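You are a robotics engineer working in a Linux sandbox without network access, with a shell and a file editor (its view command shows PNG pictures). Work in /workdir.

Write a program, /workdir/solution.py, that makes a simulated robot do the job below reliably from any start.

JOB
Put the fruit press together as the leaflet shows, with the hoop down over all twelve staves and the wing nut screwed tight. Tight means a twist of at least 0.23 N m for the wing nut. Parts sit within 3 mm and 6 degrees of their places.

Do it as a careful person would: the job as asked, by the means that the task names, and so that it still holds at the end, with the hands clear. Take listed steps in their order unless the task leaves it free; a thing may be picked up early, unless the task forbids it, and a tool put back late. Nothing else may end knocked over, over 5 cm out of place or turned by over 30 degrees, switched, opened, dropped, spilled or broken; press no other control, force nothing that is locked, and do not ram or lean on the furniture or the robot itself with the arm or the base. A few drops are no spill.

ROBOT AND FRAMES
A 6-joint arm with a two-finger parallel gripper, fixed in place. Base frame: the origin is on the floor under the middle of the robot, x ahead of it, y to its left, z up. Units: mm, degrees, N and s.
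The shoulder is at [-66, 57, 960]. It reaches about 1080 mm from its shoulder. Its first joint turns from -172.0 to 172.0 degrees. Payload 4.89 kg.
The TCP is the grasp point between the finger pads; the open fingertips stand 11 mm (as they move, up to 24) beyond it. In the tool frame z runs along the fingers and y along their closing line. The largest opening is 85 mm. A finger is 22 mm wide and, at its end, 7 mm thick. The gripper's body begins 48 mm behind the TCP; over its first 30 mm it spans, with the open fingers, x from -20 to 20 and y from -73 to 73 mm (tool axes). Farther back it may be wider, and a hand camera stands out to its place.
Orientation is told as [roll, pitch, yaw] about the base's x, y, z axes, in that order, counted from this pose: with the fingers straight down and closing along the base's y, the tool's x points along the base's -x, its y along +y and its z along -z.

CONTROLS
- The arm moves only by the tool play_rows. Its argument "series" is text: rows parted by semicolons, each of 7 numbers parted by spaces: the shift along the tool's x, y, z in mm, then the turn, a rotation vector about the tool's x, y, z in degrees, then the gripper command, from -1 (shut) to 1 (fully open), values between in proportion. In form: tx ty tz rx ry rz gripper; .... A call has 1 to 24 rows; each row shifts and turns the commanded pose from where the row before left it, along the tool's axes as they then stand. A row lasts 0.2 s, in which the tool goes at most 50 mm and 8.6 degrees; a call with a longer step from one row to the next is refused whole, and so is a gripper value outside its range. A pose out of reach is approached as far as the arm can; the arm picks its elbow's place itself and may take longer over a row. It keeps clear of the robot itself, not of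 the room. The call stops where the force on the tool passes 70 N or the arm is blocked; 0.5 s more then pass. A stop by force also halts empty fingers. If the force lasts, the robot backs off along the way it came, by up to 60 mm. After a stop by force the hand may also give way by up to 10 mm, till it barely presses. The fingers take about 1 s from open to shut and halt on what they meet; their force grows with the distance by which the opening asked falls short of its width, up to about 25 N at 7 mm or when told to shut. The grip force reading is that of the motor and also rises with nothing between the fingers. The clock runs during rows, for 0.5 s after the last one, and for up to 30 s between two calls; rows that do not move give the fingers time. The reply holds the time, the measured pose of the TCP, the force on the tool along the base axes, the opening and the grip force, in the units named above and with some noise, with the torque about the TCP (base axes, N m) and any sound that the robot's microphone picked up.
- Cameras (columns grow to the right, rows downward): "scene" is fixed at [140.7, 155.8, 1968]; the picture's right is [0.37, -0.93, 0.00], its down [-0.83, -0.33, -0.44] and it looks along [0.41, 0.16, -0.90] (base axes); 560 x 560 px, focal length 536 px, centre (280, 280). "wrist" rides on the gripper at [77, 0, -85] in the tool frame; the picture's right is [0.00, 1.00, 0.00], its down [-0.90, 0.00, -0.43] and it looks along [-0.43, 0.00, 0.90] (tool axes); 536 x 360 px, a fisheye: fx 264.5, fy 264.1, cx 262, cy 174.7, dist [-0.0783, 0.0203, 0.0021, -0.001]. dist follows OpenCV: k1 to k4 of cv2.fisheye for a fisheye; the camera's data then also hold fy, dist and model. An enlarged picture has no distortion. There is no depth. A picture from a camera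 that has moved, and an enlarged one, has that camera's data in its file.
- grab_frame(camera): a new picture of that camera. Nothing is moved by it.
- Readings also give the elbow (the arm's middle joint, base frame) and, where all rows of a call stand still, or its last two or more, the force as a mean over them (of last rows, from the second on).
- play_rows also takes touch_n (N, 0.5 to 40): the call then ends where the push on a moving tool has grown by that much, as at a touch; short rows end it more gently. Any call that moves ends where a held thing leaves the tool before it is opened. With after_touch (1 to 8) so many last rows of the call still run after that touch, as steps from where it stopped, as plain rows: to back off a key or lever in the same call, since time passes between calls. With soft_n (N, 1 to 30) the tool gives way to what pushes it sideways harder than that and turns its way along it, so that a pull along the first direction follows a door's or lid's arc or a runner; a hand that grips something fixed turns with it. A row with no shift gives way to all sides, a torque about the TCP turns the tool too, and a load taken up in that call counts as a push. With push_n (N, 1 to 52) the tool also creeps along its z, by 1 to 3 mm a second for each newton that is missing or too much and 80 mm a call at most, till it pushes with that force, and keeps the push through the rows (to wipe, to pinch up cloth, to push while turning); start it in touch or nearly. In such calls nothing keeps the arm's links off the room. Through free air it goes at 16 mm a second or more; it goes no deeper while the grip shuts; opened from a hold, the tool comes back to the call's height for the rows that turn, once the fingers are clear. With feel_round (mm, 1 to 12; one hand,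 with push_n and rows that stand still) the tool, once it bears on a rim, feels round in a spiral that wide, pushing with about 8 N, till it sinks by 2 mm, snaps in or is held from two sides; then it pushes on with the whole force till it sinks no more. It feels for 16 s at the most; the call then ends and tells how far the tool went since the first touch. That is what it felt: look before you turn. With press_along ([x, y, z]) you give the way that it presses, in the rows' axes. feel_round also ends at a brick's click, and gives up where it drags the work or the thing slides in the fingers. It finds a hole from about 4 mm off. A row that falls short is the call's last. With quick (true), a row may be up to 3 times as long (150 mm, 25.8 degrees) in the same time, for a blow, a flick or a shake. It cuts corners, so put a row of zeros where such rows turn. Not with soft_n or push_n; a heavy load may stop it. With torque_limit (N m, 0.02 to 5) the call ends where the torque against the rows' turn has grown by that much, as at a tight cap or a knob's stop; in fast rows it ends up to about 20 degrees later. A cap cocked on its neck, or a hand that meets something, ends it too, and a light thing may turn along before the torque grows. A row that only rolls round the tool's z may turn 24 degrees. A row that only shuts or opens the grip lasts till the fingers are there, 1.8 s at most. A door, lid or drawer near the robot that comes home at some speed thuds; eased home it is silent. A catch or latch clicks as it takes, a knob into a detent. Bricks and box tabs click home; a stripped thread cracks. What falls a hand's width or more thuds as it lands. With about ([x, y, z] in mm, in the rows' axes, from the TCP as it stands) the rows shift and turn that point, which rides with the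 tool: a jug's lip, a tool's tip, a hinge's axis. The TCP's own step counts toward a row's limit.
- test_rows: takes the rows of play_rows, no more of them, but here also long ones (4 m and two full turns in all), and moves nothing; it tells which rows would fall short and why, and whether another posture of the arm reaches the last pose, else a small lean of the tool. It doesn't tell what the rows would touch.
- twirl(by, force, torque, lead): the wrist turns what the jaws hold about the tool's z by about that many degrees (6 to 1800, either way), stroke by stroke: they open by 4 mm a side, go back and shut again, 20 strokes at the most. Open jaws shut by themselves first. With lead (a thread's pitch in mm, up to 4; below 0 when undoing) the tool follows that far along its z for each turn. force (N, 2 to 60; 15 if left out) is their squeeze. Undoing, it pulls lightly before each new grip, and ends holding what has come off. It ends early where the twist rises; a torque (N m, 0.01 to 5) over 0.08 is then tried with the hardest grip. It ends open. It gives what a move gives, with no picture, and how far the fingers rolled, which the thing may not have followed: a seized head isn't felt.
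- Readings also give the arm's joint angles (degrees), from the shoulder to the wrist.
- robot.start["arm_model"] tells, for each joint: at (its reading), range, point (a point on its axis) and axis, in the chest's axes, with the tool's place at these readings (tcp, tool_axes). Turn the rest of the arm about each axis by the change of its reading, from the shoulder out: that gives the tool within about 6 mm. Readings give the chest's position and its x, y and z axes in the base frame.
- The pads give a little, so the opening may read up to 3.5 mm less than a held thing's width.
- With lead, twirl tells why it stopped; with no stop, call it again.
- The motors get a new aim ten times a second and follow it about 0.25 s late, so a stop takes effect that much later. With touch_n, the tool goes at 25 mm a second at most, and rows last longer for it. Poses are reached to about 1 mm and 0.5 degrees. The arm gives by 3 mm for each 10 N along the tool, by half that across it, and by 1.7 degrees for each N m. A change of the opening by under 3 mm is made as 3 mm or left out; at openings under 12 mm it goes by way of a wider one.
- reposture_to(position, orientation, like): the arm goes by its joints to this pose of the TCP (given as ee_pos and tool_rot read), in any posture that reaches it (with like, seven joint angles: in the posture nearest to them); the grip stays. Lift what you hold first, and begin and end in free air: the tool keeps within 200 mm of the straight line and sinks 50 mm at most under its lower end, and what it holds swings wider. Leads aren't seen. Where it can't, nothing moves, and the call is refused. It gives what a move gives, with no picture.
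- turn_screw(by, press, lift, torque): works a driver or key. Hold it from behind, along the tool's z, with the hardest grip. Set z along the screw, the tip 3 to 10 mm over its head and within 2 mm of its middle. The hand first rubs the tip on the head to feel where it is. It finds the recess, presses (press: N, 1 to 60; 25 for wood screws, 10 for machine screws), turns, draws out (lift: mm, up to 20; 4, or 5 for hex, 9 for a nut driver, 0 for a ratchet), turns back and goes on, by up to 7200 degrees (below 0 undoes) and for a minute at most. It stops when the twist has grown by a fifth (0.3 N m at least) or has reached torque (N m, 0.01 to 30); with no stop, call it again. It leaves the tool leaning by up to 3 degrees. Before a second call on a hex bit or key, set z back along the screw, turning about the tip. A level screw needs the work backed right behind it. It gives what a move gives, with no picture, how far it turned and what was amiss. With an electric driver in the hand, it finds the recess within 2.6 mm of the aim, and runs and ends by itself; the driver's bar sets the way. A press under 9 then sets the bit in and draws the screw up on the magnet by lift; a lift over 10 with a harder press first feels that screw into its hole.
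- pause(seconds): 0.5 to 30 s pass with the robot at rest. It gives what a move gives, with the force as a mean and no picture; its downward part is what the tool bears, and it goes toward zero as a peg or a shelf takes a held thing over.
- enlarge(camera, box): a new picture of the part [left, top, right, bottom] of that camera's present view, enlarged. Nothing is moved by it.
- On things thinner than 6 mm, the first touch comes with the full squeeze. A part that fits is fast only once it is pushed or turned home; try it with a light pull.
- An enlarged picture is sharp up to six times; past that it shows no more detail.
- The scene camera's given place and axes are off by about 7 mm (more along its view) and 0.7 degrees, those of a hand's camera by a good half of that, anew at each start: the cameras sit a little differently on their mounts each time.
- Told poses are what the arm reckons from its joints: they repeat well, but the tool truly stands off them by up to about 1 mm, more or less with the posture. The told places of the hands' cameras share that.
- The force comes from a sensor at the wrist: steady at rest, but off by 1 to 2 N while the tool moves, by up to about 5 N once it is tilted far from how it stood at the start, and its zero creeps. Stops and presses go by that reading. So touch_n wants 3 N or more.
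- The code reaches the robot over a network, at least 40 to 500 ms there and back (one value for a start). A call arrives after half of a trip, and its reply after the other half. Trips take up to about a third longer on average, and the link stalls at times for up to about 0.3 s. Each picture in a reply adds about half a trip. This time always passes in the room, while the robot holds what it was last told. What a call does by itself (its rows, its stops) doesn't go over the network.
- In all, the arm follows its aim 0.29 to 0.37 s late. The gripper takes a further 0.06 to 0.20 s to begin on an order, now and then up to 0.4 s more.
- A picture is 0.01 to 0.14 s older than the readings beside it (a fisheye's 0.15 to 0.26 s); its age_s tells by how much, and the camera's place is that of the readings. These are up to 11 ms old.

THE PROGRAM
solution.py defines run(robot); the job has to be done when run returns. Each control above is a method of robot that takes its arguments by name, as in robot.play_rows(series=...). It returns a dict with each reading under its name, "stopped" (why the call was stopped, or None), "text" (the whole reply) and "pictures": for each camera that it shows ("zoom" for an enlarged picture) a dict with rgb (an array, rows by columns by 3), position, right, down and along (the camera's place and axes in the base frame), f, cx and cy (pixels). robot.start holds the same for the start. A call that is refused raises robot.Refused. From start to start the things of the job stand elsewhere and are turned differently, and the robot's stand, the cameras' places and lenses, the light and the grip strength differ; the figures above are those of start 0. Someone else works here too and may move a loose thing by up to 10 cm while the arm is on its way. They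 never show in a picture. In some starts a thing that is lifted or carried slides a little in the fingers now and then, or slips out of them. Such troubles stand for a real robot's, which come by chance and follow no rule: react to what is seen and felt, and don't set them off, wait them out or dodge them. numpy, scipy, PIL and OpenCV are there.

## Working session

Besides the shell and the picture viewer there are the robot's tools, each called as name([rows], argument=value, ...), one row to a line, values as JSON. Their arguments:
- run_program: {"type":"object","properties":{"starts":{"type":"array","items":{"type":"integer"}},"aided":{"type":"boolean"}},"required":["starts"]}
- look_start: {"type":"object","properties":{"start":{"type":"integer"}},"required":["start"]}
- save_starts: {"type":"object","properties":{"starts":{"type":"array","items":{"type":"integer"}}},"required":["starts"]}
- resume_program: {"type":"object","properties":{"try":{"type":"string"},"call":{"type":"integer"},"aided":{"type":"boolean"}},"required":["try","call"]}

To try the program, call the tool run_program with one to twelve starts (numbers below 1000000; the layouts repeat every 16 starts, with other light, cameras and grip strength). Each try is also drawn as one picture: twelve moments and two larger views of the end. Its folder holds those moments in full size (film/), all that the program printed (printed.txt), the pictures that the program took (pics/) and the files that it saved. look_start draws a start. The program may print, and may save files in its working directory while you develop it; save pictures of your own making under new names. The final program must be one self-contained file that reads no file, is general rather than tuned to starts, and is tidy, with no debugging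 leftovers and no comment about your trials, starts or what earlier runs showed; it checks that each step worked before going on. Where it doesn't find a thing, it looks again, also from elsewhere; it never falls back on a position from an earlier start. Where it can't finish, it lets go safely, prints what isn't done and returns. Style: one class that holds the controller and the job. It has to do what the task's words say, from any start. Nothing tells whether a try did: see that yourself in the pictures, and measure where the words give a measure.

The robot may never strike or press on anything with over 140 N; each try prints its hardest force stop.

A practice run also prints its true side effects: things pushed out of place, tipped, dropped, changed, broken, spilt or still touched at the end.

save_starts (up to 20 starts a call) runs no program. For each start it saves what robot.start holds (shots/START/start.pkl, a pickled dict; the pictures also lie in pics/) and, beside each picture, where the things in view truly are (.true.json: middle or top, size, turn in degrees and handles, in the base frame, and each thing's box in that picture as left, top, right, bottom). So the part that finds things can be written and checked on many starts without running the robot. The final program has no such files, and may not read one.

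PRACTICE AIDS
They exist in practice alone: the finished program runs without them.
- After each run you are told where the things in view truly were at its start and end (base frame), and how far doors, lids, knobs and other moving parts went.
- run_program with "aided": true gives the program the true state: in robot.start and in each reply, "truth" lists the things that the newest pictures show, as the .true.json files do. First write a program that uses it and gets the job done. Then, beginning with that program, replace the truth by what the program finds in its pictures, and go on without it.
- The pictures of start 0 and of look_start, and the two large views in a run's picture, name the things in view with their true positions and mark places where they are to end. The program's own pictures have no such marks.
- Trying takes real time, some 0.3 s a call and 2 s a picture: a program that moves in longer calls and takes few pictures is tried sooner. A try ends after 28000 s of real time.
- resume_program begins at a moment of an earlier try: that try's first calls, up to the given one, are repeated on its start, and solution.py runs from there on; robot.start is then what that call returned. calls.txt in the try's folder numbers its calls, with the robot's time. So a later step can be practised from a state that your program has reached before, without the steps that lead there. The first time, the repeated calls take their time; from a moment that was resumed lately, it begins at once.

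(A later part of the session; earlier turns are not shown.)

run_program(starts=[127,130,129,138,132,141])

```text
start 127: the program ran to its end; ended at 1323 s after 595 calls; force stops 0; side effects: none; picture: runs/027_start127/film.png
truly, at the start (base frame, mm): fruit press pan middle [464.0, 215.0, 1008.0], turned -90.0 degrees; beech stave middle [358.0, 557.0, 962.0], turned -89.0 degrees; beech stave middle [359.0, 500.0, 962.0], turned -89.0 degrees; beech stave middle [360.0, 443.0, 962.0], turned -89.0 degrees; beech stave middle [418.0, 558.0, 962.0], turned -89.0 degrees; beech stave middle [419.0, 501.0, 962.0], turned -89.0 degrees; beech stave middle [420.0, 444.0, 962.0], turned -89.0 degrees; beech stave middle [478.0, 559.0, 962.0], turned -89.0 degrees; beech stave middle [479.0, 502.0, 962.0], turned -89.0 degrees; beech stave middle [480.0, 445.0, 962.0], turned -89.0 degrees; beech stave middle [538.0, 560.0, 962.0], turned -89.0 degrees; beech stave middle [539.0, 503.0, 962.0], turned -89.0 degrees; beech stave middle [540.0, 446.0, 962.0], turned -89.0 degrees; strainer disc middle [368.0, -12.0, 919.0], turned -89.0 degrees; pressing ram middle [337.0, -178.0, 955.0], turned -112.0 degrees; basket hoop middle [525.0, -124.0, 924.0], turned -89.0 degrees
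truly, at the end (base frame, mm): fruit press pan middle [464.0, 215.0, 1008.0], turned -90.0 degrees; beech stave middle [506.0, 269.0, 994.0], turned 151.0 degrees; beech stave middle [528.0, 184.0, 994.0], turned -120.0 degrees; beech stave middle [475.0, 153.0, 994.0], turned -179.0 degrees; beech stave middle [421.0, 246.0, 994.0], turned -120.0 degrees; beech stave middle [528.0, 246.0, 994.0], turned 119.0 degrees; beech stave middle [506.0, 161.0, 994.0], turned -149.0 degrees; beech stave middle [421.0, 184.0, 994.0], turned 120.0 degrees; beech stave middle [474.0, 277.0, 994.0], turned -180.0 degrees; beech stave middle [537.0, 215.0, 994.0], turned -90.0 degrees; beech stave middle [444.0, 161.0, 994.0], turned 150.0 degrees; beech stave middle [412.0, 214.0, 994.0], turned -90.0 degrees; beech stave middle [444.0, 269.0, 994.0], turned -150.0 degrees; strainer disc middle [475.0, 215.0, 951.0], turned -7.0 degrees; pressing ram middle [475.0, 215.0, 990.0], turned -38.0 degrees; basket hoop middle [476.0, 215.0, 1048.0], turned -60.0 degrees
.3 l0.1> err[ 0.1 -0.7  0.3][-0.1  0.1  0.2] F[ 2.7 -1.6  0.8] M[-0.04 0.03 0.01] w28.0
    #580 t1299 play n3 ok=True <474.7,214.6,1129.6 y51.5 l0.2> err[ 0.1 -0.7  0.2][-0.1  0.2  0.4] F[ 1.  -0.4  2.2] M[0.12 -0.03 0.07] w28.0
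    #581 t1301 play n3 ok=True <474.7,214.6,1129.6 y45.7 l0.2> err[ 0.1 -0.7  0.2][0.  0.2 0.6] F[ 1.4 -1.1  0.4] M[0.16 0.05 0.12] w28.0
    #582 t1302 play n3 ok=True <474.7,214.7,1129.6 y40.0 l0.2> err[ 0.1 -0.6  0.2][0.  0.2 0.4] F[ 0.9 -0.6 -0.1] M[0.05 0.11 0.26] w28.0
    #583 t1304 play n2 ok=True <474.7,214.7,1129.6 y36.0 l0.2> err[ 0.1 -0.6  0.2][0.  0.2 0.2] F[ 0.3 -0.5  0.9] M[0.04 0.04 0.18] w27.5
    #584 t1305 play n3 ok=True <474.8,214.7,1129.6 y31.3 l0.2> err[ 0.2 -0.6  0.2][0.  0.2 0.2] F[ 0.4 -0.5  0.2] M[0.03 0.02 0.11] w27.2
    #585 t1306 play n3 ok=True <474.7,214.7,1129.6 y25.7 l0.2> err[ 0.1 -0.6  0.2][0.  0.2 0.2] F[ 0.3 -0.2  0.3] M[0.06 0.06 0.08] w26.9
    #586 t1308 play n3 ok=True <474.8,214.8,1129.6 y20.4 l0.2> err[ 0.2 -0.5  0.2][0.  0.2 0.9] F[ 0.5  0.  -0.2] M[-0.03 0.04 0.35] w26.4
    #587 t1309 play n2 ok=True <474.8,214.8,1129.5 y17.6 l0.2> err[ 0.2 -0.5  0.1][0.  0.2 0.8] F[ 0.4 -0.5  0.4] M[-0.02 0.03 0.40] w26.9
    #588 t1310 play n1 ok=True <474.8,214.8,1129.5 y15.6 l0.2> err[ 0.2 -0.5  0.1][0.  0.2 0.8] F[ 0.1 -0.7  0. ] M[0.03 0.00 0.45] w26.9
  #588 twist(-0.01,194.67) = True Mz0.45 <474.8,214.8,1129.5 y15.6 l0.2>
  #589 t1313 play n3 ok=True <474.8,214.8,1129.5 y14.9 l0.2> err[ 0.2 -0.5  0.1][0.  0.2 0.1] F[ 0.5 -0.4 -0.3] M[0.04 0.08 -0.01] w54.1
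  #590 t1315 play n5 ok=True <474.6,214.8,1154.4 y14.9 l0.2> err[-0.  -0.5 -0. ][0.  0.2 0.1] F[ 0.1 -0.6  0.1] M[0.08 0.00 -0.03] w54.1
    #592 t1317 play n6 ok=True <454.6,203.5,1199.6 y27.4 l1.9> err[-0.1 -0.9  0.1][ 0.3 -0.1 -0. ] F[ 0.3 -0.3  0.3] M[0.03 0.05 -0.02] w54.1
    #593 t1319 play n3 ok=True <454.6,203.6,1199.6 y27.4 l1.9> err[-0.1 -0.8  0.1][ 0.3 -0.1 -0. ] F[-0.1 -0.3  0.3] M[0.03 -0.01 -0.02] w85.1
    #594 track_pan(view121) = True  pan<474.5,215.3,898.7 y-179.5 l0.0> s[0.74]
  #594 locate(wing nut) = nut<474.4,215.1,1097.0 y-145.9 l0.0>s0.72 s0.72 rel<0.1,0.2,-0.7 y33.6 l0.0>
#594 tighten(wing nut,<474.4,215.1,1107.3 y-134.7 l0.0>) = None
The press is assembled and its wing nut is tight.
  #595 t1322 play n3 ok=True <454.7,204.0,1228.8 y27.4 l1.9> err[-0.  -0.4 -0.7][ 0.3 -0.1 -0. ] F[ 0.4 -0.1 -0.4] M[-0.01 0.06 -0.02] w85.1
#595 withdraw() = None
END real 1942.0890502929688 sim 1322.4 calls 595 pics 122 min j1 -54.4

start 130: the program ran to its end; ended at 1413 s after 660 calls; force stops 0; side effects: none; picture: runs/027_start130/film.png
truly, at the start (base frame, mm): fruit press pan middle [505.0, 350.0, 1008.0], turned -90.0 degrees; beech stave middle [415.0, 712.0, 962.0], turned -90.0 degrees; beech stave middle [415.0, 655.0, 962.0], turned -90.0 degrees; beech stave middle [415.0, 598.0, 962.0], turned -90.0 degrees; beech stave middle [475.0, 712.0, 962.0], turned -90.0 degrees; beech stave middle [475.0, 655.0, 962.0], turned -90.0 degrees; beech stave middle [475.0, 598.0, 962.0], turned -90.0 degrees; beech stave middle [535.0, 712.0, 962.0], turned -90.0 degrees; beech stave middle [535.0, 655.0, 962.0], turned -90.0 degrees; beech stave middle [535.0, 598.0, 962.0], turned -90.0 degrees; beech stave middle [595.0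, 712.0, 962.0], turned -90.0 degrees; beech stave middle [595.0, 655.0, 962.0], turned -90.0 degrees; beech stave middle [595.0, 598.0, 962.0], turned -90.0 degrees; strainer disc middle [390.0, 145.0, 919.0], turned 28.0 degrees; pressing ram middle [375.0, -8.0, 955.0], turned 76.0 degrees; basket hoop middle [573.0, 29.0, 924.0], turned -90.0 degrees
truly, at the end (base frame, mm): fruit press pan middle [505.0, 350.0, 1008.0], turned -90.0 degrees; beech stave middle [547.0, 404.0, 994.0], turned 150.0 degrees; beech stave middle [570.0, 319.0, 994.0], turned -120.0 degrees; beech stave middle [516.0, 288.0, 994.0], turned -179.0 degrees; beech stave middle [463.0, 381.0, 994.0], turned -120.0 degrees; beech stave middle [547.0, 296.0, 994.0], turned -150.0 degrees; beech stave middle [462.0, 319.0, 994.0], turned 120.0 degrees; beech stave middle [485.0, 403.0, 994.0], turned -150.0 degrees; beech stave middle [578.0, 350.0, 994.0], turned -90.0 degrees; beech stave middle [485.0, 296.0, 994.0], turned 150.0 degrees; beech stave middle [454.0, 350.0, 994.0], turned -89.0 degrees; beech stave middle [516.0, 412.0, 994.0], turned 180.0 degrees; strainer disc middle [517.0, 350.0, 951.0], turned 98.0 degrees; pressing ram middle [517.0, 349.0, 990.0], turned 103.0 degrees; basket hoop middle [517.0, 349.0, 1048.0], turned -74.0 degrees; round pressing block middle [516.0, 351.0, 1062.0], turned -166.0 degrees
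  3.9  0.2] M[0.02 -0.04 0.18] w28.1
    #645 t1389 play n3 ok=True <516.4,349.7,1129.9 y-0.9 l0.1> err[-0.8  0.7 -0.1][ 0.1 -0.1  0.8] F[-1.5  3.9  0.3] M[-0.05 -0.12 0.23] w28.1
    #646 t1390 play n3 ok=True <516.5,349.6,1129.9 y-5.0 l0.4> err[-0.7  0.6 -0.1][ 0.3 -0.2  0.8] F[0.5 3.2 0.8] M[0.02 -0.01 0.18] w28.1
    #647 t1392 play n3 ok=True <516.5,349.6,1129.9 y-10.2 l0.4> err[-0.7  0.6 -0.1][ 0.2 -0.3  0.3] F[-2.7  3.1  1. ] M[-0.07 -0.02 0.10] w27.7
    #648 t1393 play n3 ok=True <516.5,349.6,1129.9 y-15.9 l0.2> err[-0.7  0.6 -0.1][ 0.2 -0.1  0.4] F[-0.5  3.5  1.2] M[0.03 -0.11 0.01] w26.7
    #649 t1394 play n3 ok=True <516.1,349.7,1129.9 y-21.5 l0.1> err[-1.1  0.7 -0.1][ 0.1 -0.1  0.8] F[-4.   3.2  1.2] M[-0.10 -0.11 0.32] w26.4
    #650 t1396 play n2 ok=True <516.2,349.7,1129.9 y-24.2 l0.4> err[-1.   0.7 -0.1][ 0.1 -0.4  1.1] F[-3.   3.2  0. ] M[-0.03 -0.11 0.36] w26.7
    #651 t1397 play n2 ok=True <516.2,349.7,1129.9 y-26.9 l0.2> err[-1.   0.7 -0.1][ 0.1 -0.2  0.9] F[-2.6  3.   0.4] M[0.12 -0.20 0.41] w26.7
    #652 t1398 play n1 ok=True <516.3,349.7,1129.9 y-28.7 l0.4> err[-0.9  0.7 -0.1][ 0.1 -0.4  1.1] F[-2.8  3.2  1. ] M[-0.13 0.08 0.44] w26.7
    #653 t1399 play n1 ok=True <516.3,349.7,1129.9 y-30.7 l0.2> err[-0.9  0.7 -0.1][-0.  -0.2  1.1] F[-3.2  3.2  0.7] M[-0.06 -0.02 0.53] w26.7
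  #653 twist(-0.01,142.43) = True Mz0.53 <516.3,349.7,1129.9 y-30.7 l0.2>
  #654 t1401 play n3 ok=True <516.6,348.8,1129.9 y-31.9 l0.2> err[-0.6 -0.2 -0.1][ 0.  -0.2 -0.1] F[-0.5  0.2  0. ] M[-0.02 -0.06 -0.01] w54.1
  #655 t1403 play n5 ok=True <516.7,349.0,1155.5 y-31.9 l0.2> err[-0.5  0.   0.5][ 0.  -0.2 -0.1] F[-0.1  0.3 -0.7] M[-0.05 -0.02 -0.02] w54.1
    #657 t1407 play n16 ok=True <498.6,335.0,1200.0 y37.6 l2.0> err[-0.2 -0.1 -0. ][ 0.1 -0.   0.2] F[0.1 0.7 0.1] M[-0.10 0.01 -0.01] w54.1
    #658 t1409 play n3 ok=True <498.6,335.0,1200.0 y37.5 l2.0> err[-0.2 -0.1 -0. ][ 0.1 -0.   0.1] F[-0.3  1.1  0.2] M[-0.15 -0.04 -0.01] w85.1
    #659 track_pan(view143) = True  pan<517.2,349.2,899.2 y-180.0 l0.0> s[0.77]
  #659 locate(wing nut) = nut<516.8,349.1,1097.7 y169.3 l0.0>s0.66 s0.66 rel<0.4,0.1,-0.4 y-10.8 l0.0>
#659 tighten(wing nut,<517.2,349.5,1106.9 y-178.9 l0.0>) = None
The press is assembled and its wing nut is tight.
  #660 t1413 play n3 ok=True <498.5,335.1,1230.2 y37.5 l2.0> err[-0.3  0.   0.2][ 0.1 -0.   0.1] F[-0.2 -0.2  0.1] M[0.03 -0.03 -0.02] w85.1
#660 withdraw() = None
END real 2056.556145429611 sim 1412.8 calls 660 pics 144 min j1 -48.1

start 129: the program ran to its end; ended at 1485 s after 674 calls; force stops 0; side effects: none; picture: runs/027_start129/film.png
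truly, at the start (base frame, mm): fruit press pan middle [570.0, 238.0, 1008.0], turned -93.0 degrees; beech stave middle [515.0, 612.0, 962.0], turned -90.0 degrees; beech stave middle [515.0, 555.0, 962.0], turned -90.0 degrees; beech stave middle [515.0, 498.0, 962.0], turned -90.0 degrees; beech stave middle [575.0, 612.0, 962.0], turned -90.0 degrees; beech stave middle [575.0, 555.0, 962.0], turned -90.0 degrees; beech stave middle [575.0, 498.0, 962.0], turned -90.0 degrees; beech stave middle [635.0, 612.0, 962.0], turned -90.0 degrees; beech stave middle [635.0, 555.0, 962.0], turned -90.0 degrees; beech stave middle [635.0, 498.0, 962.0], turned -90.0 degrees; beech stave middle [695.0, 612.0, 962.0], turned -90.0 degrees; beech stave middle [695.0, 555.0, 962.0], turned -90.0 degrees; beech stave middle [695.0, 498.0, 962.0], turned -90.0 degrees; strainer disc middle [517.0, 43.0, 919.0], turned -90.0 degrees; pressing ram middle [526.0, -102.0, 955.0], turned 77.0 degrees; basket hoop middle [673.0, -71.0, 924.0], turned -90.0 degrees
truly, at the end (base frame, mm): fruit press pan middle [570.0, 238.0, 1008.0], turned -93.0 degrees; beech stave middle [615.0, 290.0, 994.0], turned 147.0 degrees; beech stave middle [633.0, 204.0, 994.0], turned -123.0 degrees; beech stave middle [577.0, 176.0, 994.0], turned 177.0 degrees; beech stave middle [554.0, 293.0, 994.0], turned -153.0 degrees; beech stave middle [643.0, 234.0, 994.0], turned -93.0 degrees; beech stave middle [609.0, 182.0, 994.0], turned -153.0 degrees; beech stave middle [519.0, 241.0, 994.0], turned -93.0 degrees; beech stave middle [585.0, 299.0, 994.0], turned 176.0 degrees; beech stave middle [637.0, 265.0, 994.0], turned 116.0 degrees; beech stave middle [547.0, 186.0, 994.0], turned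 147.0 degrees; beech stave middle [526.0, 210.0, 994.0], turned 117.0 degrees; beech stave middle [529.0, 272.0, 994.0], turned -123.0 degrees; strainer disc middle [581.0, 237.0, 951.0], turned -57.0 degrees; pressing ram middle [582.0, 238.0, 990.0], turned 103.0 degrees; basket hoop middle [582.0, 238.0, 1048.0], turned -64.0 degrees
 y15.1 l0.1> err[0.6 0.9 0. ][0.  0.1 1.1] F[-1.2 -0.1 -0.7] M[-0.19 -0.19 0.16] w28.1
    #659 t1461 play n3 ok=True <582.1,237.3,1130.3 y10.0 l0.1> err[0.6 0.8 0. ][0.  0.1 1.2] F[-0.4 -0.8 -0.1] M[-0.05 -0.06 0.28] w28.1
    #660 t1462 play n2 ok=True <582.1,237.2,1130.2 y6.2 l0.1> err[ 0.6  0.7 -0.1][0.  0.1 1. ] F[-0.4 -0.1 -0.4] M[-0.04 -0.05 0.22] w28.1
    #661 t1464 play n3 ok=True <582.2,237.1,1130.2 y1.9 l0.1> err[ 0.7  0.6 -0.1][0.  0.1 1.1] F[ 0.  -0.7  0.4] M[0.04 0.03 0.14] w27.6
    #662 t1466 play n3 ok=True <582.2,237.0,1130.2 y-3.8 l0.1> err[ 0.7  0.5 -0.1][0.  0.1 0.7] F[-0.9 -0.5 -0.1] M[0.02 -0.09 -0.02] w27.1
    #663 t1467 play n3 ok=True <582.2,236.9,1130.2 y-9.3 l0.1> err[ 0.7  0.4 -0.1][0.  0.1 1.2] F[-0.5 -1.   0.1] M[0.08 -0.05 0.30] w26.5
    #664 t1468 play n2 ok=True <582.2,236.8,1130.2 y-12.7 l0.1> err[ 0.7  0.3 -0.1][0.  0.1 1.2] F[-1.3 -0.6 -0.4] M[0.01 -0.15 0.37] w26.5
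    #665 t1470 play n2 ok=True <582.2,236.8,1130.2 y-15.0 l0.1> err[ 0.7  0.3 -0.1][0.  0.1 1.4] F[-0.5 -0.6 -0.3] M[0.03 -0.06 0.38] w26.9
    #666 t1471 play n2 ok=True <582.2,236.7,1130.2 y-17.1 l0.1> err[ 0.7  0.2 -0.1][0.  0.1 1.7] F[ 0.  -1.1  0.1] M[0.10 0.01 0.43] w26.9
    #667 t1472 play n1 ok=True <582.1,236.7,1130.2 y-19.2 l0.1> err[ 0.6  0.2 -0.1][0.  0.1 1.6] F[-0.2 -0.6  0.5] M[0.01 0.03 0.52] w26.9
  #667 twist(0.00,160.54) = True Mz0.52 <582.1,236.7,1130.2 y-19.2 l0.1>
  #668 t1474 play n3 ok=True <582.1,236.7,1130.2 y-19.9 l0.1> err[ 0.6  0.2 -0.1][0.  0.1 0.9] F[-0.2 -0.2  0.4] M[0.02 0.03 -0.02] w54.1
  #669 t1476 play n5 ok=True <582.1,236.6,1155.3 y-19.9 l0.1> err[0.6 0.1 0. ][0.  0.1 0.9] F[-1.1 -0.4 -1.2] M[0.06 -0.11 -0.02] w54.1
    #671 t1479 play n10 ok=True <561.6,227.8,1200.0 y25.0 l2.0> err[ 0.9  0.2 -0.2][ 0.2 -0.   0.6] F[ 0.  -0.1 -1. ] M[0.02 0.04 -0.03] w54.1
    #672 t1481 play n3 ok=True <561.6,227.8,1200.0 y25.0 l2.0> err[ 0.9  0.2 -0.2][ 0.2 -0.   0.6] F[-0.1  0.  -1.2] M[0.01 0.03 -0.03] w85.1
    #673 track_pan(view146) = True  pan<581.4,236.5,899.3 y176.5 l0.0> s[0.81]
  #673 locate(wing nut) = nut<581.5,236.5,1097.2 y179.2 l0.0>s0.70 s0.70 rel<-0.1,-0.0,-1.1 y2.7 l0.0>
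#673 tighten(wing nut,<581.6,236.9,1107.3 y-166.1 l0.0>) = None
The press is assembled and its wing nut is tight.
  #674 t1484 play n3 ok=True <561.2,227.8,1229.6 y25.0 l2.0> err[ 0.5  0.2 -0.6][ 0.2 -0.   0.6] F[-1.  -0.2 -0.3] M[0.03 -0.10 -0.04] w85.1
#674 withdraw() = None
END real 2019.1807479858398 sim 1484.4 calls 674 pics 147 min j1 -34.6

start 138: the program ran to its end; ended at 1320 s after 673 calls; force stops 0; side effects: none; picture: runs/027_start138/film.png
truly, at the start (base frame, mm): fruit press pan middle [400.0, 232.0, 1008.0], turned 0.0 degrees; beech stave middle [365.0, 612.0, 962.0], turned -90.0 degrees; beech stave middle [365.0, 555.0, 962.0], turned -90.0 degrees; beech stave middle [365.0, 498.0, 962.0], turned -90.0 degrees; beech stave middle [425.0, 612.0, 962.0], turned -90.0 degrees; beech stave middle [425.0, 555.0, 962.0], turned -90.0 degrees; beech stave middle [425.0, 498.0, 962.0], turned -90.0 degrees; beech stave middle [485.0, 612.0, 962.0], turned -90.0 degrees; beech stave middle [485.0, 555.0, 962.0], turned -90.0 degrees; beech stave middle [485.0, 498.0, 962.0], turned -90.0 degrees; beech stave middle [545.0, 612.0, 962.0], turned -90.0 degrees; beech stave middle [545.0, 555.0, 962.0], turned -90.0 degrees; beech stave middle [545.0, 498.0, 962.0], turned -90.0 degrees; strainer disc middle [367.0, 43.0, 919.0], turned -90.0 degrees; pressing ram middle [367.0, -93.0, 955.0], turned -90.0 degrees; basket hoop middle [523.0, -71.0, 924.0], turned -90.0 degrees
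truly, at the end (base frame, mm): fruit press pan middle [400.0, 232.0, 1008.0], turned 0.0 degrees; beech stave middle [346.0, 274.0, 994.0], turned -120.0 degrees; beech stave middle [431.0, 297.0, 994.0], turned 150.0 degrees; beech stave middle [462.0, 243.0, 994.0], turned -90.0 degrees; beech stave middle [369.0, 189.0, 994.0], turned 150.0 degrees; beech stave middle [369.0, 297.0, 994.0], turned -149.0 degrees; beech stave middle [454.0, 274.0, 994.0], turned 120.0 degrees; beech stave middle [431.0, 190.0, 994.0], turned -150.0 degrees; beech stave middle [347.0, 212.0, 994.0], turned 120.0 degrees; beech stave middle [400.0, 305.0, 994.0], turned -180.0 degrees; beech stave middle [454.0, 212.0, 994.0], turned -120.0 degrees; beech stave middle [400.0, 181.0, 994.0], turned -180.0 degrees; beech stave middle [338.0, 242.0, 994.0], turned -90.0 degrees; strainer disc middle [401.0, 243.0, 951.0], turned -22.0 degrees; pressing ram middle [400.0, 242.0, 990.0], turned -43.0 degrees; basket hoop middle [401.0, 243.0, 1048.0], turned -59.0 degrees
.4,1130.7 y14.0 l0.3> err[-0.5  0.7  0.5][-0.1  0.3  0.2] F[-0.1 -0.2  1.9] M[-0.05 -0.01 0.02] w28.1
    #658 t1300 play n3 ok=True <400.7,243.3,1130.6 y8.0 l0.3> err[-0.5  0.6  0.4][0.  0.3 0.2] F[ 0.3 -0.4  1.9] M[0.14 0.08 0.05] w28.1
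    #659 t1301 play n3 ok=True <400.8,243.2,1130.6 y2.1 l0.3> err[-0.4  0.5  0.4][0.  0.3 0.3] F[ 0.  -0.2  1.9] M[0.01 -0.02 0.20] w28.1
    #660 t1302 play n3 ok=True <400.8,243.2,1130.6 y-2.9 l0.3> err[-0.4  0.5  0.4][0.  0.3 0. ] F[ 0.5 -0.1  1.4] M[0.00 0.08 0.10] w27.7
    #661 t1304 play n3 ok=True <400.8,243.1,1130.6 y-9.1 l0.3> err[-0.4  0.4  0.4][-0.   0.3 -0.2] F[ 0.  -0.3  1.7] M[0.04 0.01 -0.03] w27.4
    #662 t1305 play n3 ok=True <400.8,243.0,1130.6 y-14.4 l0.3> err[-0.4  0.3  0.4][0.  0.3 0.5] F[ 0.2 -0.4  1.5] M[0.05 0.03 0.20] w26.6
    #663 t1306 play n3 ok=True <400.8,242.9,1130.6 y-19.5 l0.3> err[-0.4  0.2  0.4][0.  0.3 0.2] F[ 0.2 -0.1  1.4] M[0.00 0.03 0.27] w26.3
    #664 t1307 play n2 ok=True <400.7,242.8,1130.6 y-23.1 l0.3> err[-0.5  0.1  0.4][0.  0.3 0.4] F[0.  0.  1.4] M[0.03 -0.01 0.29] w26.6
    #665 t1308 play n2 ok=True <400.7,242.8,1130.6 y-26.4 l0.3> err[-0.5  0.1  0.4][0.  0.3 0.8] F[0.2 0.  1.8] M[0.00 0.03 0.39] w26.6
    #666 t1309 play n2 ok=True <400.6,242.8,1130.6 y-28.6 l0.3> err[-0.6  0.1  0.4][0.  0.3 0.9] F[ 0.2 -0.7  1.6] M[0.09 0.02 0.47] w26.6
  #666 twist(0.01,149.41) = True Mz0.47 <400.6,242.8,1130.6 y-28.6 l0.3>
  #667 t1311 play n3 ok=True <400.6,242.8,1130.6 y-29.7 l0.3> err[-0.6  0.1  0.4][-0.   0.3 -0.2] F[0.2 0.  1.8] M[0.04 0.04 0.00] w54.0
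  #668 t1312 play n5 ok=True <400.4,242.8,1155.6 y-29.7 l0.3> err[-0.8  0.1  0.4][-0.   0.3 -0.2] F[0.4 0.  1.5] M[0.04 0.06 -0.01] w54.4
    #670 t1316 play n13 ok=True <381.6,229.6,1200.8 y35.4 l2.0> err[-0.   0.3  0.2][ 0.1  0.  -0. ] F[-0.1  0.1  1.5] M[0.02 0.00 -0.01] w54.4
    #671 t1317 play n3 ok=True <381.6,229.5,1200.8 y35.4 l2.0> err[-0.   0.2  0.2][ 0.1  0.  -0. ] F[-0.1  0.   1.6] M[0.03 0.00 0.00] w85.3
    #672 track_pan(view147) = True  pan<401.3,242.6,899.5 y-89.7 l0.0> s[0.79]
  #672 locate(wing nut) = nut<401.1,242.6,1097.9 y-9.1 l0.0>s0.69 s0.69 rel<0.0,-0.2,-0.5 y80.7 l0.0>
#672 tighten(wing nut,<401.0,242.6,1108.0 y4.4 l0.0>) = None
The press is assembled and its wing nut is tight.
  #673 t1320 play n3 ok=True <381.7,229.4,1230.9 y35.4 l2.0> err[0.1 0.1 0.3][ 0.1  0.  -0. ] F[0.  0.2 1.6] M[-0.02 0.02 -0.02] w85.3
#673 withdraw() = None
END real 1938.4249694347382 sim 1320.0 calls 673 pics 148 min j1 -61.3

start 132: the program ran to its end; ended at 1368 s after 644 calls; force stops 0; side effects: none; picture: runs/027_start132/film.png
truly, at the start (base frame, mm): fruit press pan middle [494.0, 303.0, 1008.0], turned -87.0 degrees; beech stave middle [415.0, 662.0, 962.0], turned -90.0 degrees; beech stave middle [415.0, 605.0, 962.0], turned -90.0 degrees; beech stave middle [415.0, 548.0, 962.0], turned -90.0 degrees; beech stave middle [475.0, 662.0, 962.0], turned -90.0 degrees; beech stave middle [475.0, 605.0, 962.0], turned -90.0 degrees; beech stave middle [475.0, 548.0, 962.0], turned -90.0 degrees; beech stave middle [535.0, 662.0, 962.0], turned -90.0 degrees; beech stave middle [535.0, 605.0, 962.0], turned -90.0 degrees; beech stave middle [535.0, 548.0, 962.0], turned -90.0 degrees; beech stave middle [595.0, 662.0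, 962.0], turned -90.0 degrees; beech stave middle [595.0, 605.0, 962.0], turned -90.0 degrees; beech stave middle [595.0, 548.0, 962.0], turned -90.0 degrees; strainer disc middle [400.0, 111.0, 919.0], turned -161.0 degrees; pressing ram middle [384.0, -47.0, 955.0], turned -141.0 degrees; basket hoop middle [573.0, -21.0, 924.0], turned -90.0 degrees
truly, at the end (base frame, mm): fruit press pan middle [494.0, 303.0, 1008.0], turned -87.0 degrees; beech stave middle [534.0, 359.0, 994.0], turned 153.0 degrees; beech stave middle [560.0, 274.0, 994.0], turned -118.0 degrees; beech stave middle [508.0, 241.0, 994.0], turned -177.0 degrees; beech stave middle [450.0, 332.0, 994.0], turned -118.0 degrees; beech stave middle [539.0, 251.0, 994.0], turned -147.0 degrees; beech stave middle [453.0, 270.0, 994.0], turned 123.0 degrees; beech stave middle [471.0, 355.0, 994.0], turned -147.0 degrees; beech stave middle [567.0, 306.0, 994.0], turned -88.0 degrees; beech stave middle [477.0, 248.0, 994.0], turned 153.0 degrees; beech stave middle [443.0, 300.0, 994.0], turned -87.0 degrees; beech stave middle [502.0, 365.0, 994.0], turned -178.0 degrees; strainer disc middle [506.0, 303.0, 951.0], turned -96.0 degrees; pressing ram middle [505.0, 304.0, 990.0], turned -126.0 degrees; basket hoop middle [505.0, 305.0, 1048.0], turned -56.0 degrees; round pressing block middle [505.0, 303.0, 1062.0], turned -74.0 degrees
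0.5  1.6] M[-0.12 -0.02 0.24] w26.9
    #629 t1343 play n3 ok=True <506.0,302.9,1130.0 y-19.5 l0.1> err[-0.8  0.1 -0.5][-0.1 -0.1  1.2] F[-0.7 -0.3  2.5] M[-0.01 0.05 0.29] w26.9
    #630 t1344 play n2 ok=True <506.0,302.9,1130.0 y-22.9 l0.1> err[-0.8  0.1 -0.5][-0.1 -0.1  1.7] F[-0.3 -0.3  2. ] M[0.01 -0.02 0.36] w26.9
    #631 t1346 play n2 ok=True <505.9,302.9,1130.0 y-25.8 l0.1> err[-0.9  0.1 -0.5][-0.1 -0.1  1.8] F[-0.2  0.1  1.4] M[-0.06 0.04 0.40] w26.9
    #632 t1347 play n2 ok=True <505.9,302.9,1130.0 y-28.5 l0.1> err[-0.9  0.1 -0.5][-0.  -0.1  1.6] F[-0.5 -0.5  1.3] M[0.03 -0.03 0.34] w26.9
    #633 t1348 play n2 ok=True <505.9,302.9,1130.0 y-31.8 l0.1> err[-0.9  0.1 -0.5][-0.  -0.1  1.5] F[ 0.1 -0.2  1. ] M[-0.01 -0.02 0.31] w27.3
    #634 t1350 play n2 ok=True <505.8,302.9,1129.9 y-35.4 l0.1> err[-1.   0.1 -0.6][-0.  -0.1  1.6] F[-0.3  0.5  1.9] M[-0.10 -0.01 0.29] w27.5
    #635 t1351 play n2 ok=True <505.8,303.0,1129.9 y-39.5 l0.1> err[-1.   0.2 -0.6][-0.  -0.1  1.3] F[-0.1  0.3  1. ] M[-0.05 0.01 0.24] w27.9
    #636 t1352 play n3 ok=True <505.7,303.0,1129.9 y-43.9 l0.2> err[-1.1  0.2 -0.6][-0.  -0.2  1.4] F[-0.4  0.2  1.1] M[-0.01 -0.06 0.20] w27.9
    #637 t1354 play n3 ok=True <505.9,302.9,1129.8 y-48.4 l0.1> err[-0.9  0.1 -0.7][-0.  -0.1  1.9] F[-0.7 -0.6  1.5] M[-0.01 -0.04 0.56] w27.9
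  #637 twist(0.03,149.20) = True Mz0.56 <505.9,302.9,1129.8 y-48.4 l0.1>
  #638 t1356 play n3 ok=True <505.8,302.9,1129.8 y-49.2 l0.1> err[-1.   0.1 -0.7][-0.  -0.1  1.1] F[-0.7 -0.1  1. ] M[0.01 -0.08 0.02] w54.8
  #639 t1358 play n5 ok=True <505.6,302.9,1155.6 y-49.2 l0.1> err[-1.2  0.1  0.1][-0.  -0.1  1.1] F[-0.2  0.2  0.9] M[-0.02 -0.02 0.00] w54.8
    #641 t1362 play n16 ok=True <486.9,289.9,1200.4 y35.2 l1.7> err[-0.6 -0.1 -0.4][ 0.  -0.3  1.1] F[-0.2  0.2  0.5] M[-0.02 0.00 0.01] w54.4
    #642 t1364 play n3 ok=True <486.9,289.9,1200.4 y35.2 l1.7> err[-0.6 -0.1 -0.4][ 0.  -0.3  1.1] F[-0.4  0.5  0.5] M[-0.06 -0.02 -0.01] w85.3
    #643 track_pan(view134) = True  pan<506.8,302.8,899.7 y-177.4 l0.0> s[0.67]
  #643 locate(wing nut) = nut<506.3,302.3,1099.1 y-11.5 l0.0>s0.66 s0.66 rel<0.5,0.4,0.4 y165.9 l0.0>
#643 tighten(wing nut,<506.9,302.4,1108.2 y-177.8 l0.0>) = None
The press is assembled and its wing nut is tight.
  #644 t1368 play n3 ok=True <486.7,290.0,1230.3 y35.2 l1.7> err[-0.8 -0.  -0.5][ 0.  -0.3  1.1] F[-0.4 -0.5  0.5] M[0.08 -0.01 0.00] w85.3
#644 withdraw() = None
END real 2008.6726126670837 sim 1367.5 calls 644 pics 135 min j1 -54.2

start 141: the program ran to its end; ended at 1341 s after 623 calls; force stops 0; side effects: none; picture: runs/027_start141/film.png
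truly, at the start (base frame, mm): fruit press pan middle [374.0, 210.0, 1008.0], turned -86.0 degrees; beech stave middle [315.0, 562.0, 962.0], turned -90.0 degrees; beech stave middle [315.0, 505.0, 962.0], turned -90.0 degrees; beech stave middle [315.0, 448.0, 962.0], turned -90.0 degrees; beech stave middle [375.0, 562.0, 962.0], turned -90.0 degrees; beech stave middle [375.0, 505.0, 962.0], turned -90.0 degrees; beech stave middle [375.0, 448.0, 962.0], turned -90.0 degrees; beech stave middle [435.0, 562.0, 962.0], turned -90.0 degrees; beech stave middle [435.0, 505.0, 962.0], turned -90.0 degrees; beech stave middle [435.0, 448.0, 962.0], turned -90.0 degrees; beech stave middle [495.0, 562.0, 962.0], turned -90.0 degrees; beech stave middle [495.0, 505.0, 962.0], turned -90.0 degrees; beech stave middle [495.0, 448.0, 962.0], turned -90.0 degrees; strainer disc middle [297.0, 11.0, 919.0], turned 18.0 degrees; pressing ram middle [290.0, -142.0, 955.0], turned -135.0 degrees; basket hoop middle [473.0, -121.0, 924.0], turned -90.0 degrees
truly, at the end (base frame, mm): fruit press pan middle [374.0, 211.0, 1008.0], turned -86.0 degrees; beech stave middle [412.0, 268.0, 994.0], turned 154.0 degrees; beech stave middle [441.0, 185.0, 994.0], turned -115.0 degrees; beech stave middle [389.0, 150.0, 994.0], turned -175.0 degrees; beech stave middle [329.0, 238.0, 994.0], turned -116.0 degrees; beech stave middle [436.0, 246.0, 994.0], turned 124.0 degrees; beech stave middle [420.0, 160.0, 994.0], turned -146.0 degrees; beech stave middle [334.0, 176.0, 994.0], turned 124.0 degrees; beech stave middle [350.0, 262.0, 994.0], turned -146.0 degrees; beech stave middle [446.0, 216.0, 994.0], turned -85.0 degrees; beech stave middle [358.0, 156.0, 994.0], turned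 155.0 degrees; beech stave middle [323.0, 207.0, 994.0], turned -86.0 degrees; beech stave middle [380.0, 273.0, 994.0], turned -176.0 degrees; strainer disc middle [385.0, 212.0, 951.0], turned 156.0 degrees; pressing ram middle [385.0, 212.0, 990.0], turned -25.0 degrees; basket hoop middle [385.0, 213.0, 1048.0], turned -56.0 degrees
-0.  -0.1  0.4] F[-2.9  2.4  0.9] M[-0.09 0.00 0.18] w28.0
    #608 t1318 play n3 ok=True <385.5,212.4,1129.5 y50.4 l0.1> err[-0.1  0.1 -0.7][-0.  -0.1  0.5] F[-1.3  0.7  0. ] M[-0.11 -0.10 0.18] w28.0
    #609 t1320 play n3 ok=True <385.6,212.5,1129.5 y45.2 l0.1> err[-0.   0.2 -0.7][-0.  -0.1  0.4] F[0.  0.6 0.1] M[-0.14 0.00 0.10] w27.5
    #610 t1321 play n3 ok=True <385.7,212.4,1129.5 y38.8 l0.1> err[ 0.1  0.1 -0.7][-0.  -0.1  0. ] F[-1.3  0.2  0.1] M[-0.07 -0.19 0.04] w27.2
    #611 t1323 play n3 ok=True <386.0,212.5,1129.5 y33.1 l0.1> err[ 0.4  0.2 -0.7][-0.  -0.1  0.3] F[ 0.4  0.7 -0.1] M[-0.11 -0.11 0.20] w26.4
    #612 t1324 play n3 ok=True <386.1,212.4,1129.5 y28.4 l0.1> err[ 0.5  0.1 -0.7][-0.  -0.1  0.5] F[-1.4 -0.3  0.2] M[-0.07 -0.15 0.23] w26.4
    #613 t1326 play n3 ok=True <386.1,212.1,1129.3 y24.2 l0.1> err[ 0.5 -0.2 -0.9][-0.  -0.1  0.8] F[-0.6  0.6  0.5] M[-0.29 -0.14 0.38] w26.9
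    #614 t1327 play n2 ok=True <386.1,212.1,1129.3 y21.7 l0.0> err[ 0.5 -0.2 -0.9][0.  0.  0.9] F[-0.8 -0.2  0.2] M[-0.04 -0.10 0.40] w26.9
    #615 t1328 play n2 ok=True <386.1,212.0,1129.2 y19.4 l0.0> err[ 0.5 -0.3 -1. ][0. 0. 1.] F[-0.3  0.  -0.2] M[-0.11 -0.10 0.44] w26.9
    #616 t1329 play n1 ok=True <386.2,212.0,1129.2 y17.4 l0.0> err[ 0.6 -0.3 -1. ][0. 0. 1.] F[-0.4  0.   0.4] M[-0.10 -0.11 0.53] w26.9
  #616 twist(0.02,198.85) = True Mz0.53 <386.2,212.0,1129.2 y17.4 l0.0>
  #617 t1331 play n3 ok=True <386.2,211.9,1129.2 y16.3 l0.1> err[ 0.6 -0.4 -1. ][ 0.1  0.  -0.1] F[-1.3  0.3  0.9] M[-0.06 -0.19 0.00] w54.4
  #618 t1333 play n5 ok=True <385.8,212.0,1154.6 y16.3 l0.1> err[ 0.2 -0.3 -0.6][ 0.1  0.  -0.1] F[-0.4  0.9  0. ] M[-0.17 -0.04 -0.01] w54.4
    #620 t1336 play n7 ok=True <366.2,199.6,1199.3 y32.8 l2.1> err[ 0.1  0.1 -0.8][ 0.2  0.1 -0.3] F[-0.6  1.  -0.6] M[-0.14 -0.10 -0.02] w54.4
    #621 t1338 play n3 ok=True <366.2,199.6,1199.3 y33.3 l2.1> err[ 0.1  0.1 -0.8][0.2 0.1 0.2] F[-0.2  0.8 -0.5] M[-0.13 -0.02 -0.01] w85.1
    #622 track_pan(view129) = True  pan<385.8,212.4,899.5 y-175.8 l0.0> s[0.62]
  #622 locate(wing nut) = nut<385.7,212.3,1097.5 y-143.3 l0.0>s0.63 s0.63 rel<0.1,0.0,-1.0 y32.5 l0.0>
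#622 tighten(wing nut,<385.6,211.9,1107.9 y-131.5 l0.0>) = None
The press is assembled and its wing nut is tight.
  #623 t1341 play n3 ok=True <365.6,199.5,1229.5 y33.3 l2.0> err[-0.5 -0.  -0.6][ 0.2 -0.   0.2] F[-0.8  1.4 -0.7] M[-0.23 -0.09 -0.02] w85.1
#623 withdraw() = None
END real 1993.3218269348145 sim 1341.0 calls 623 pics 130 min j1 -39.4
```

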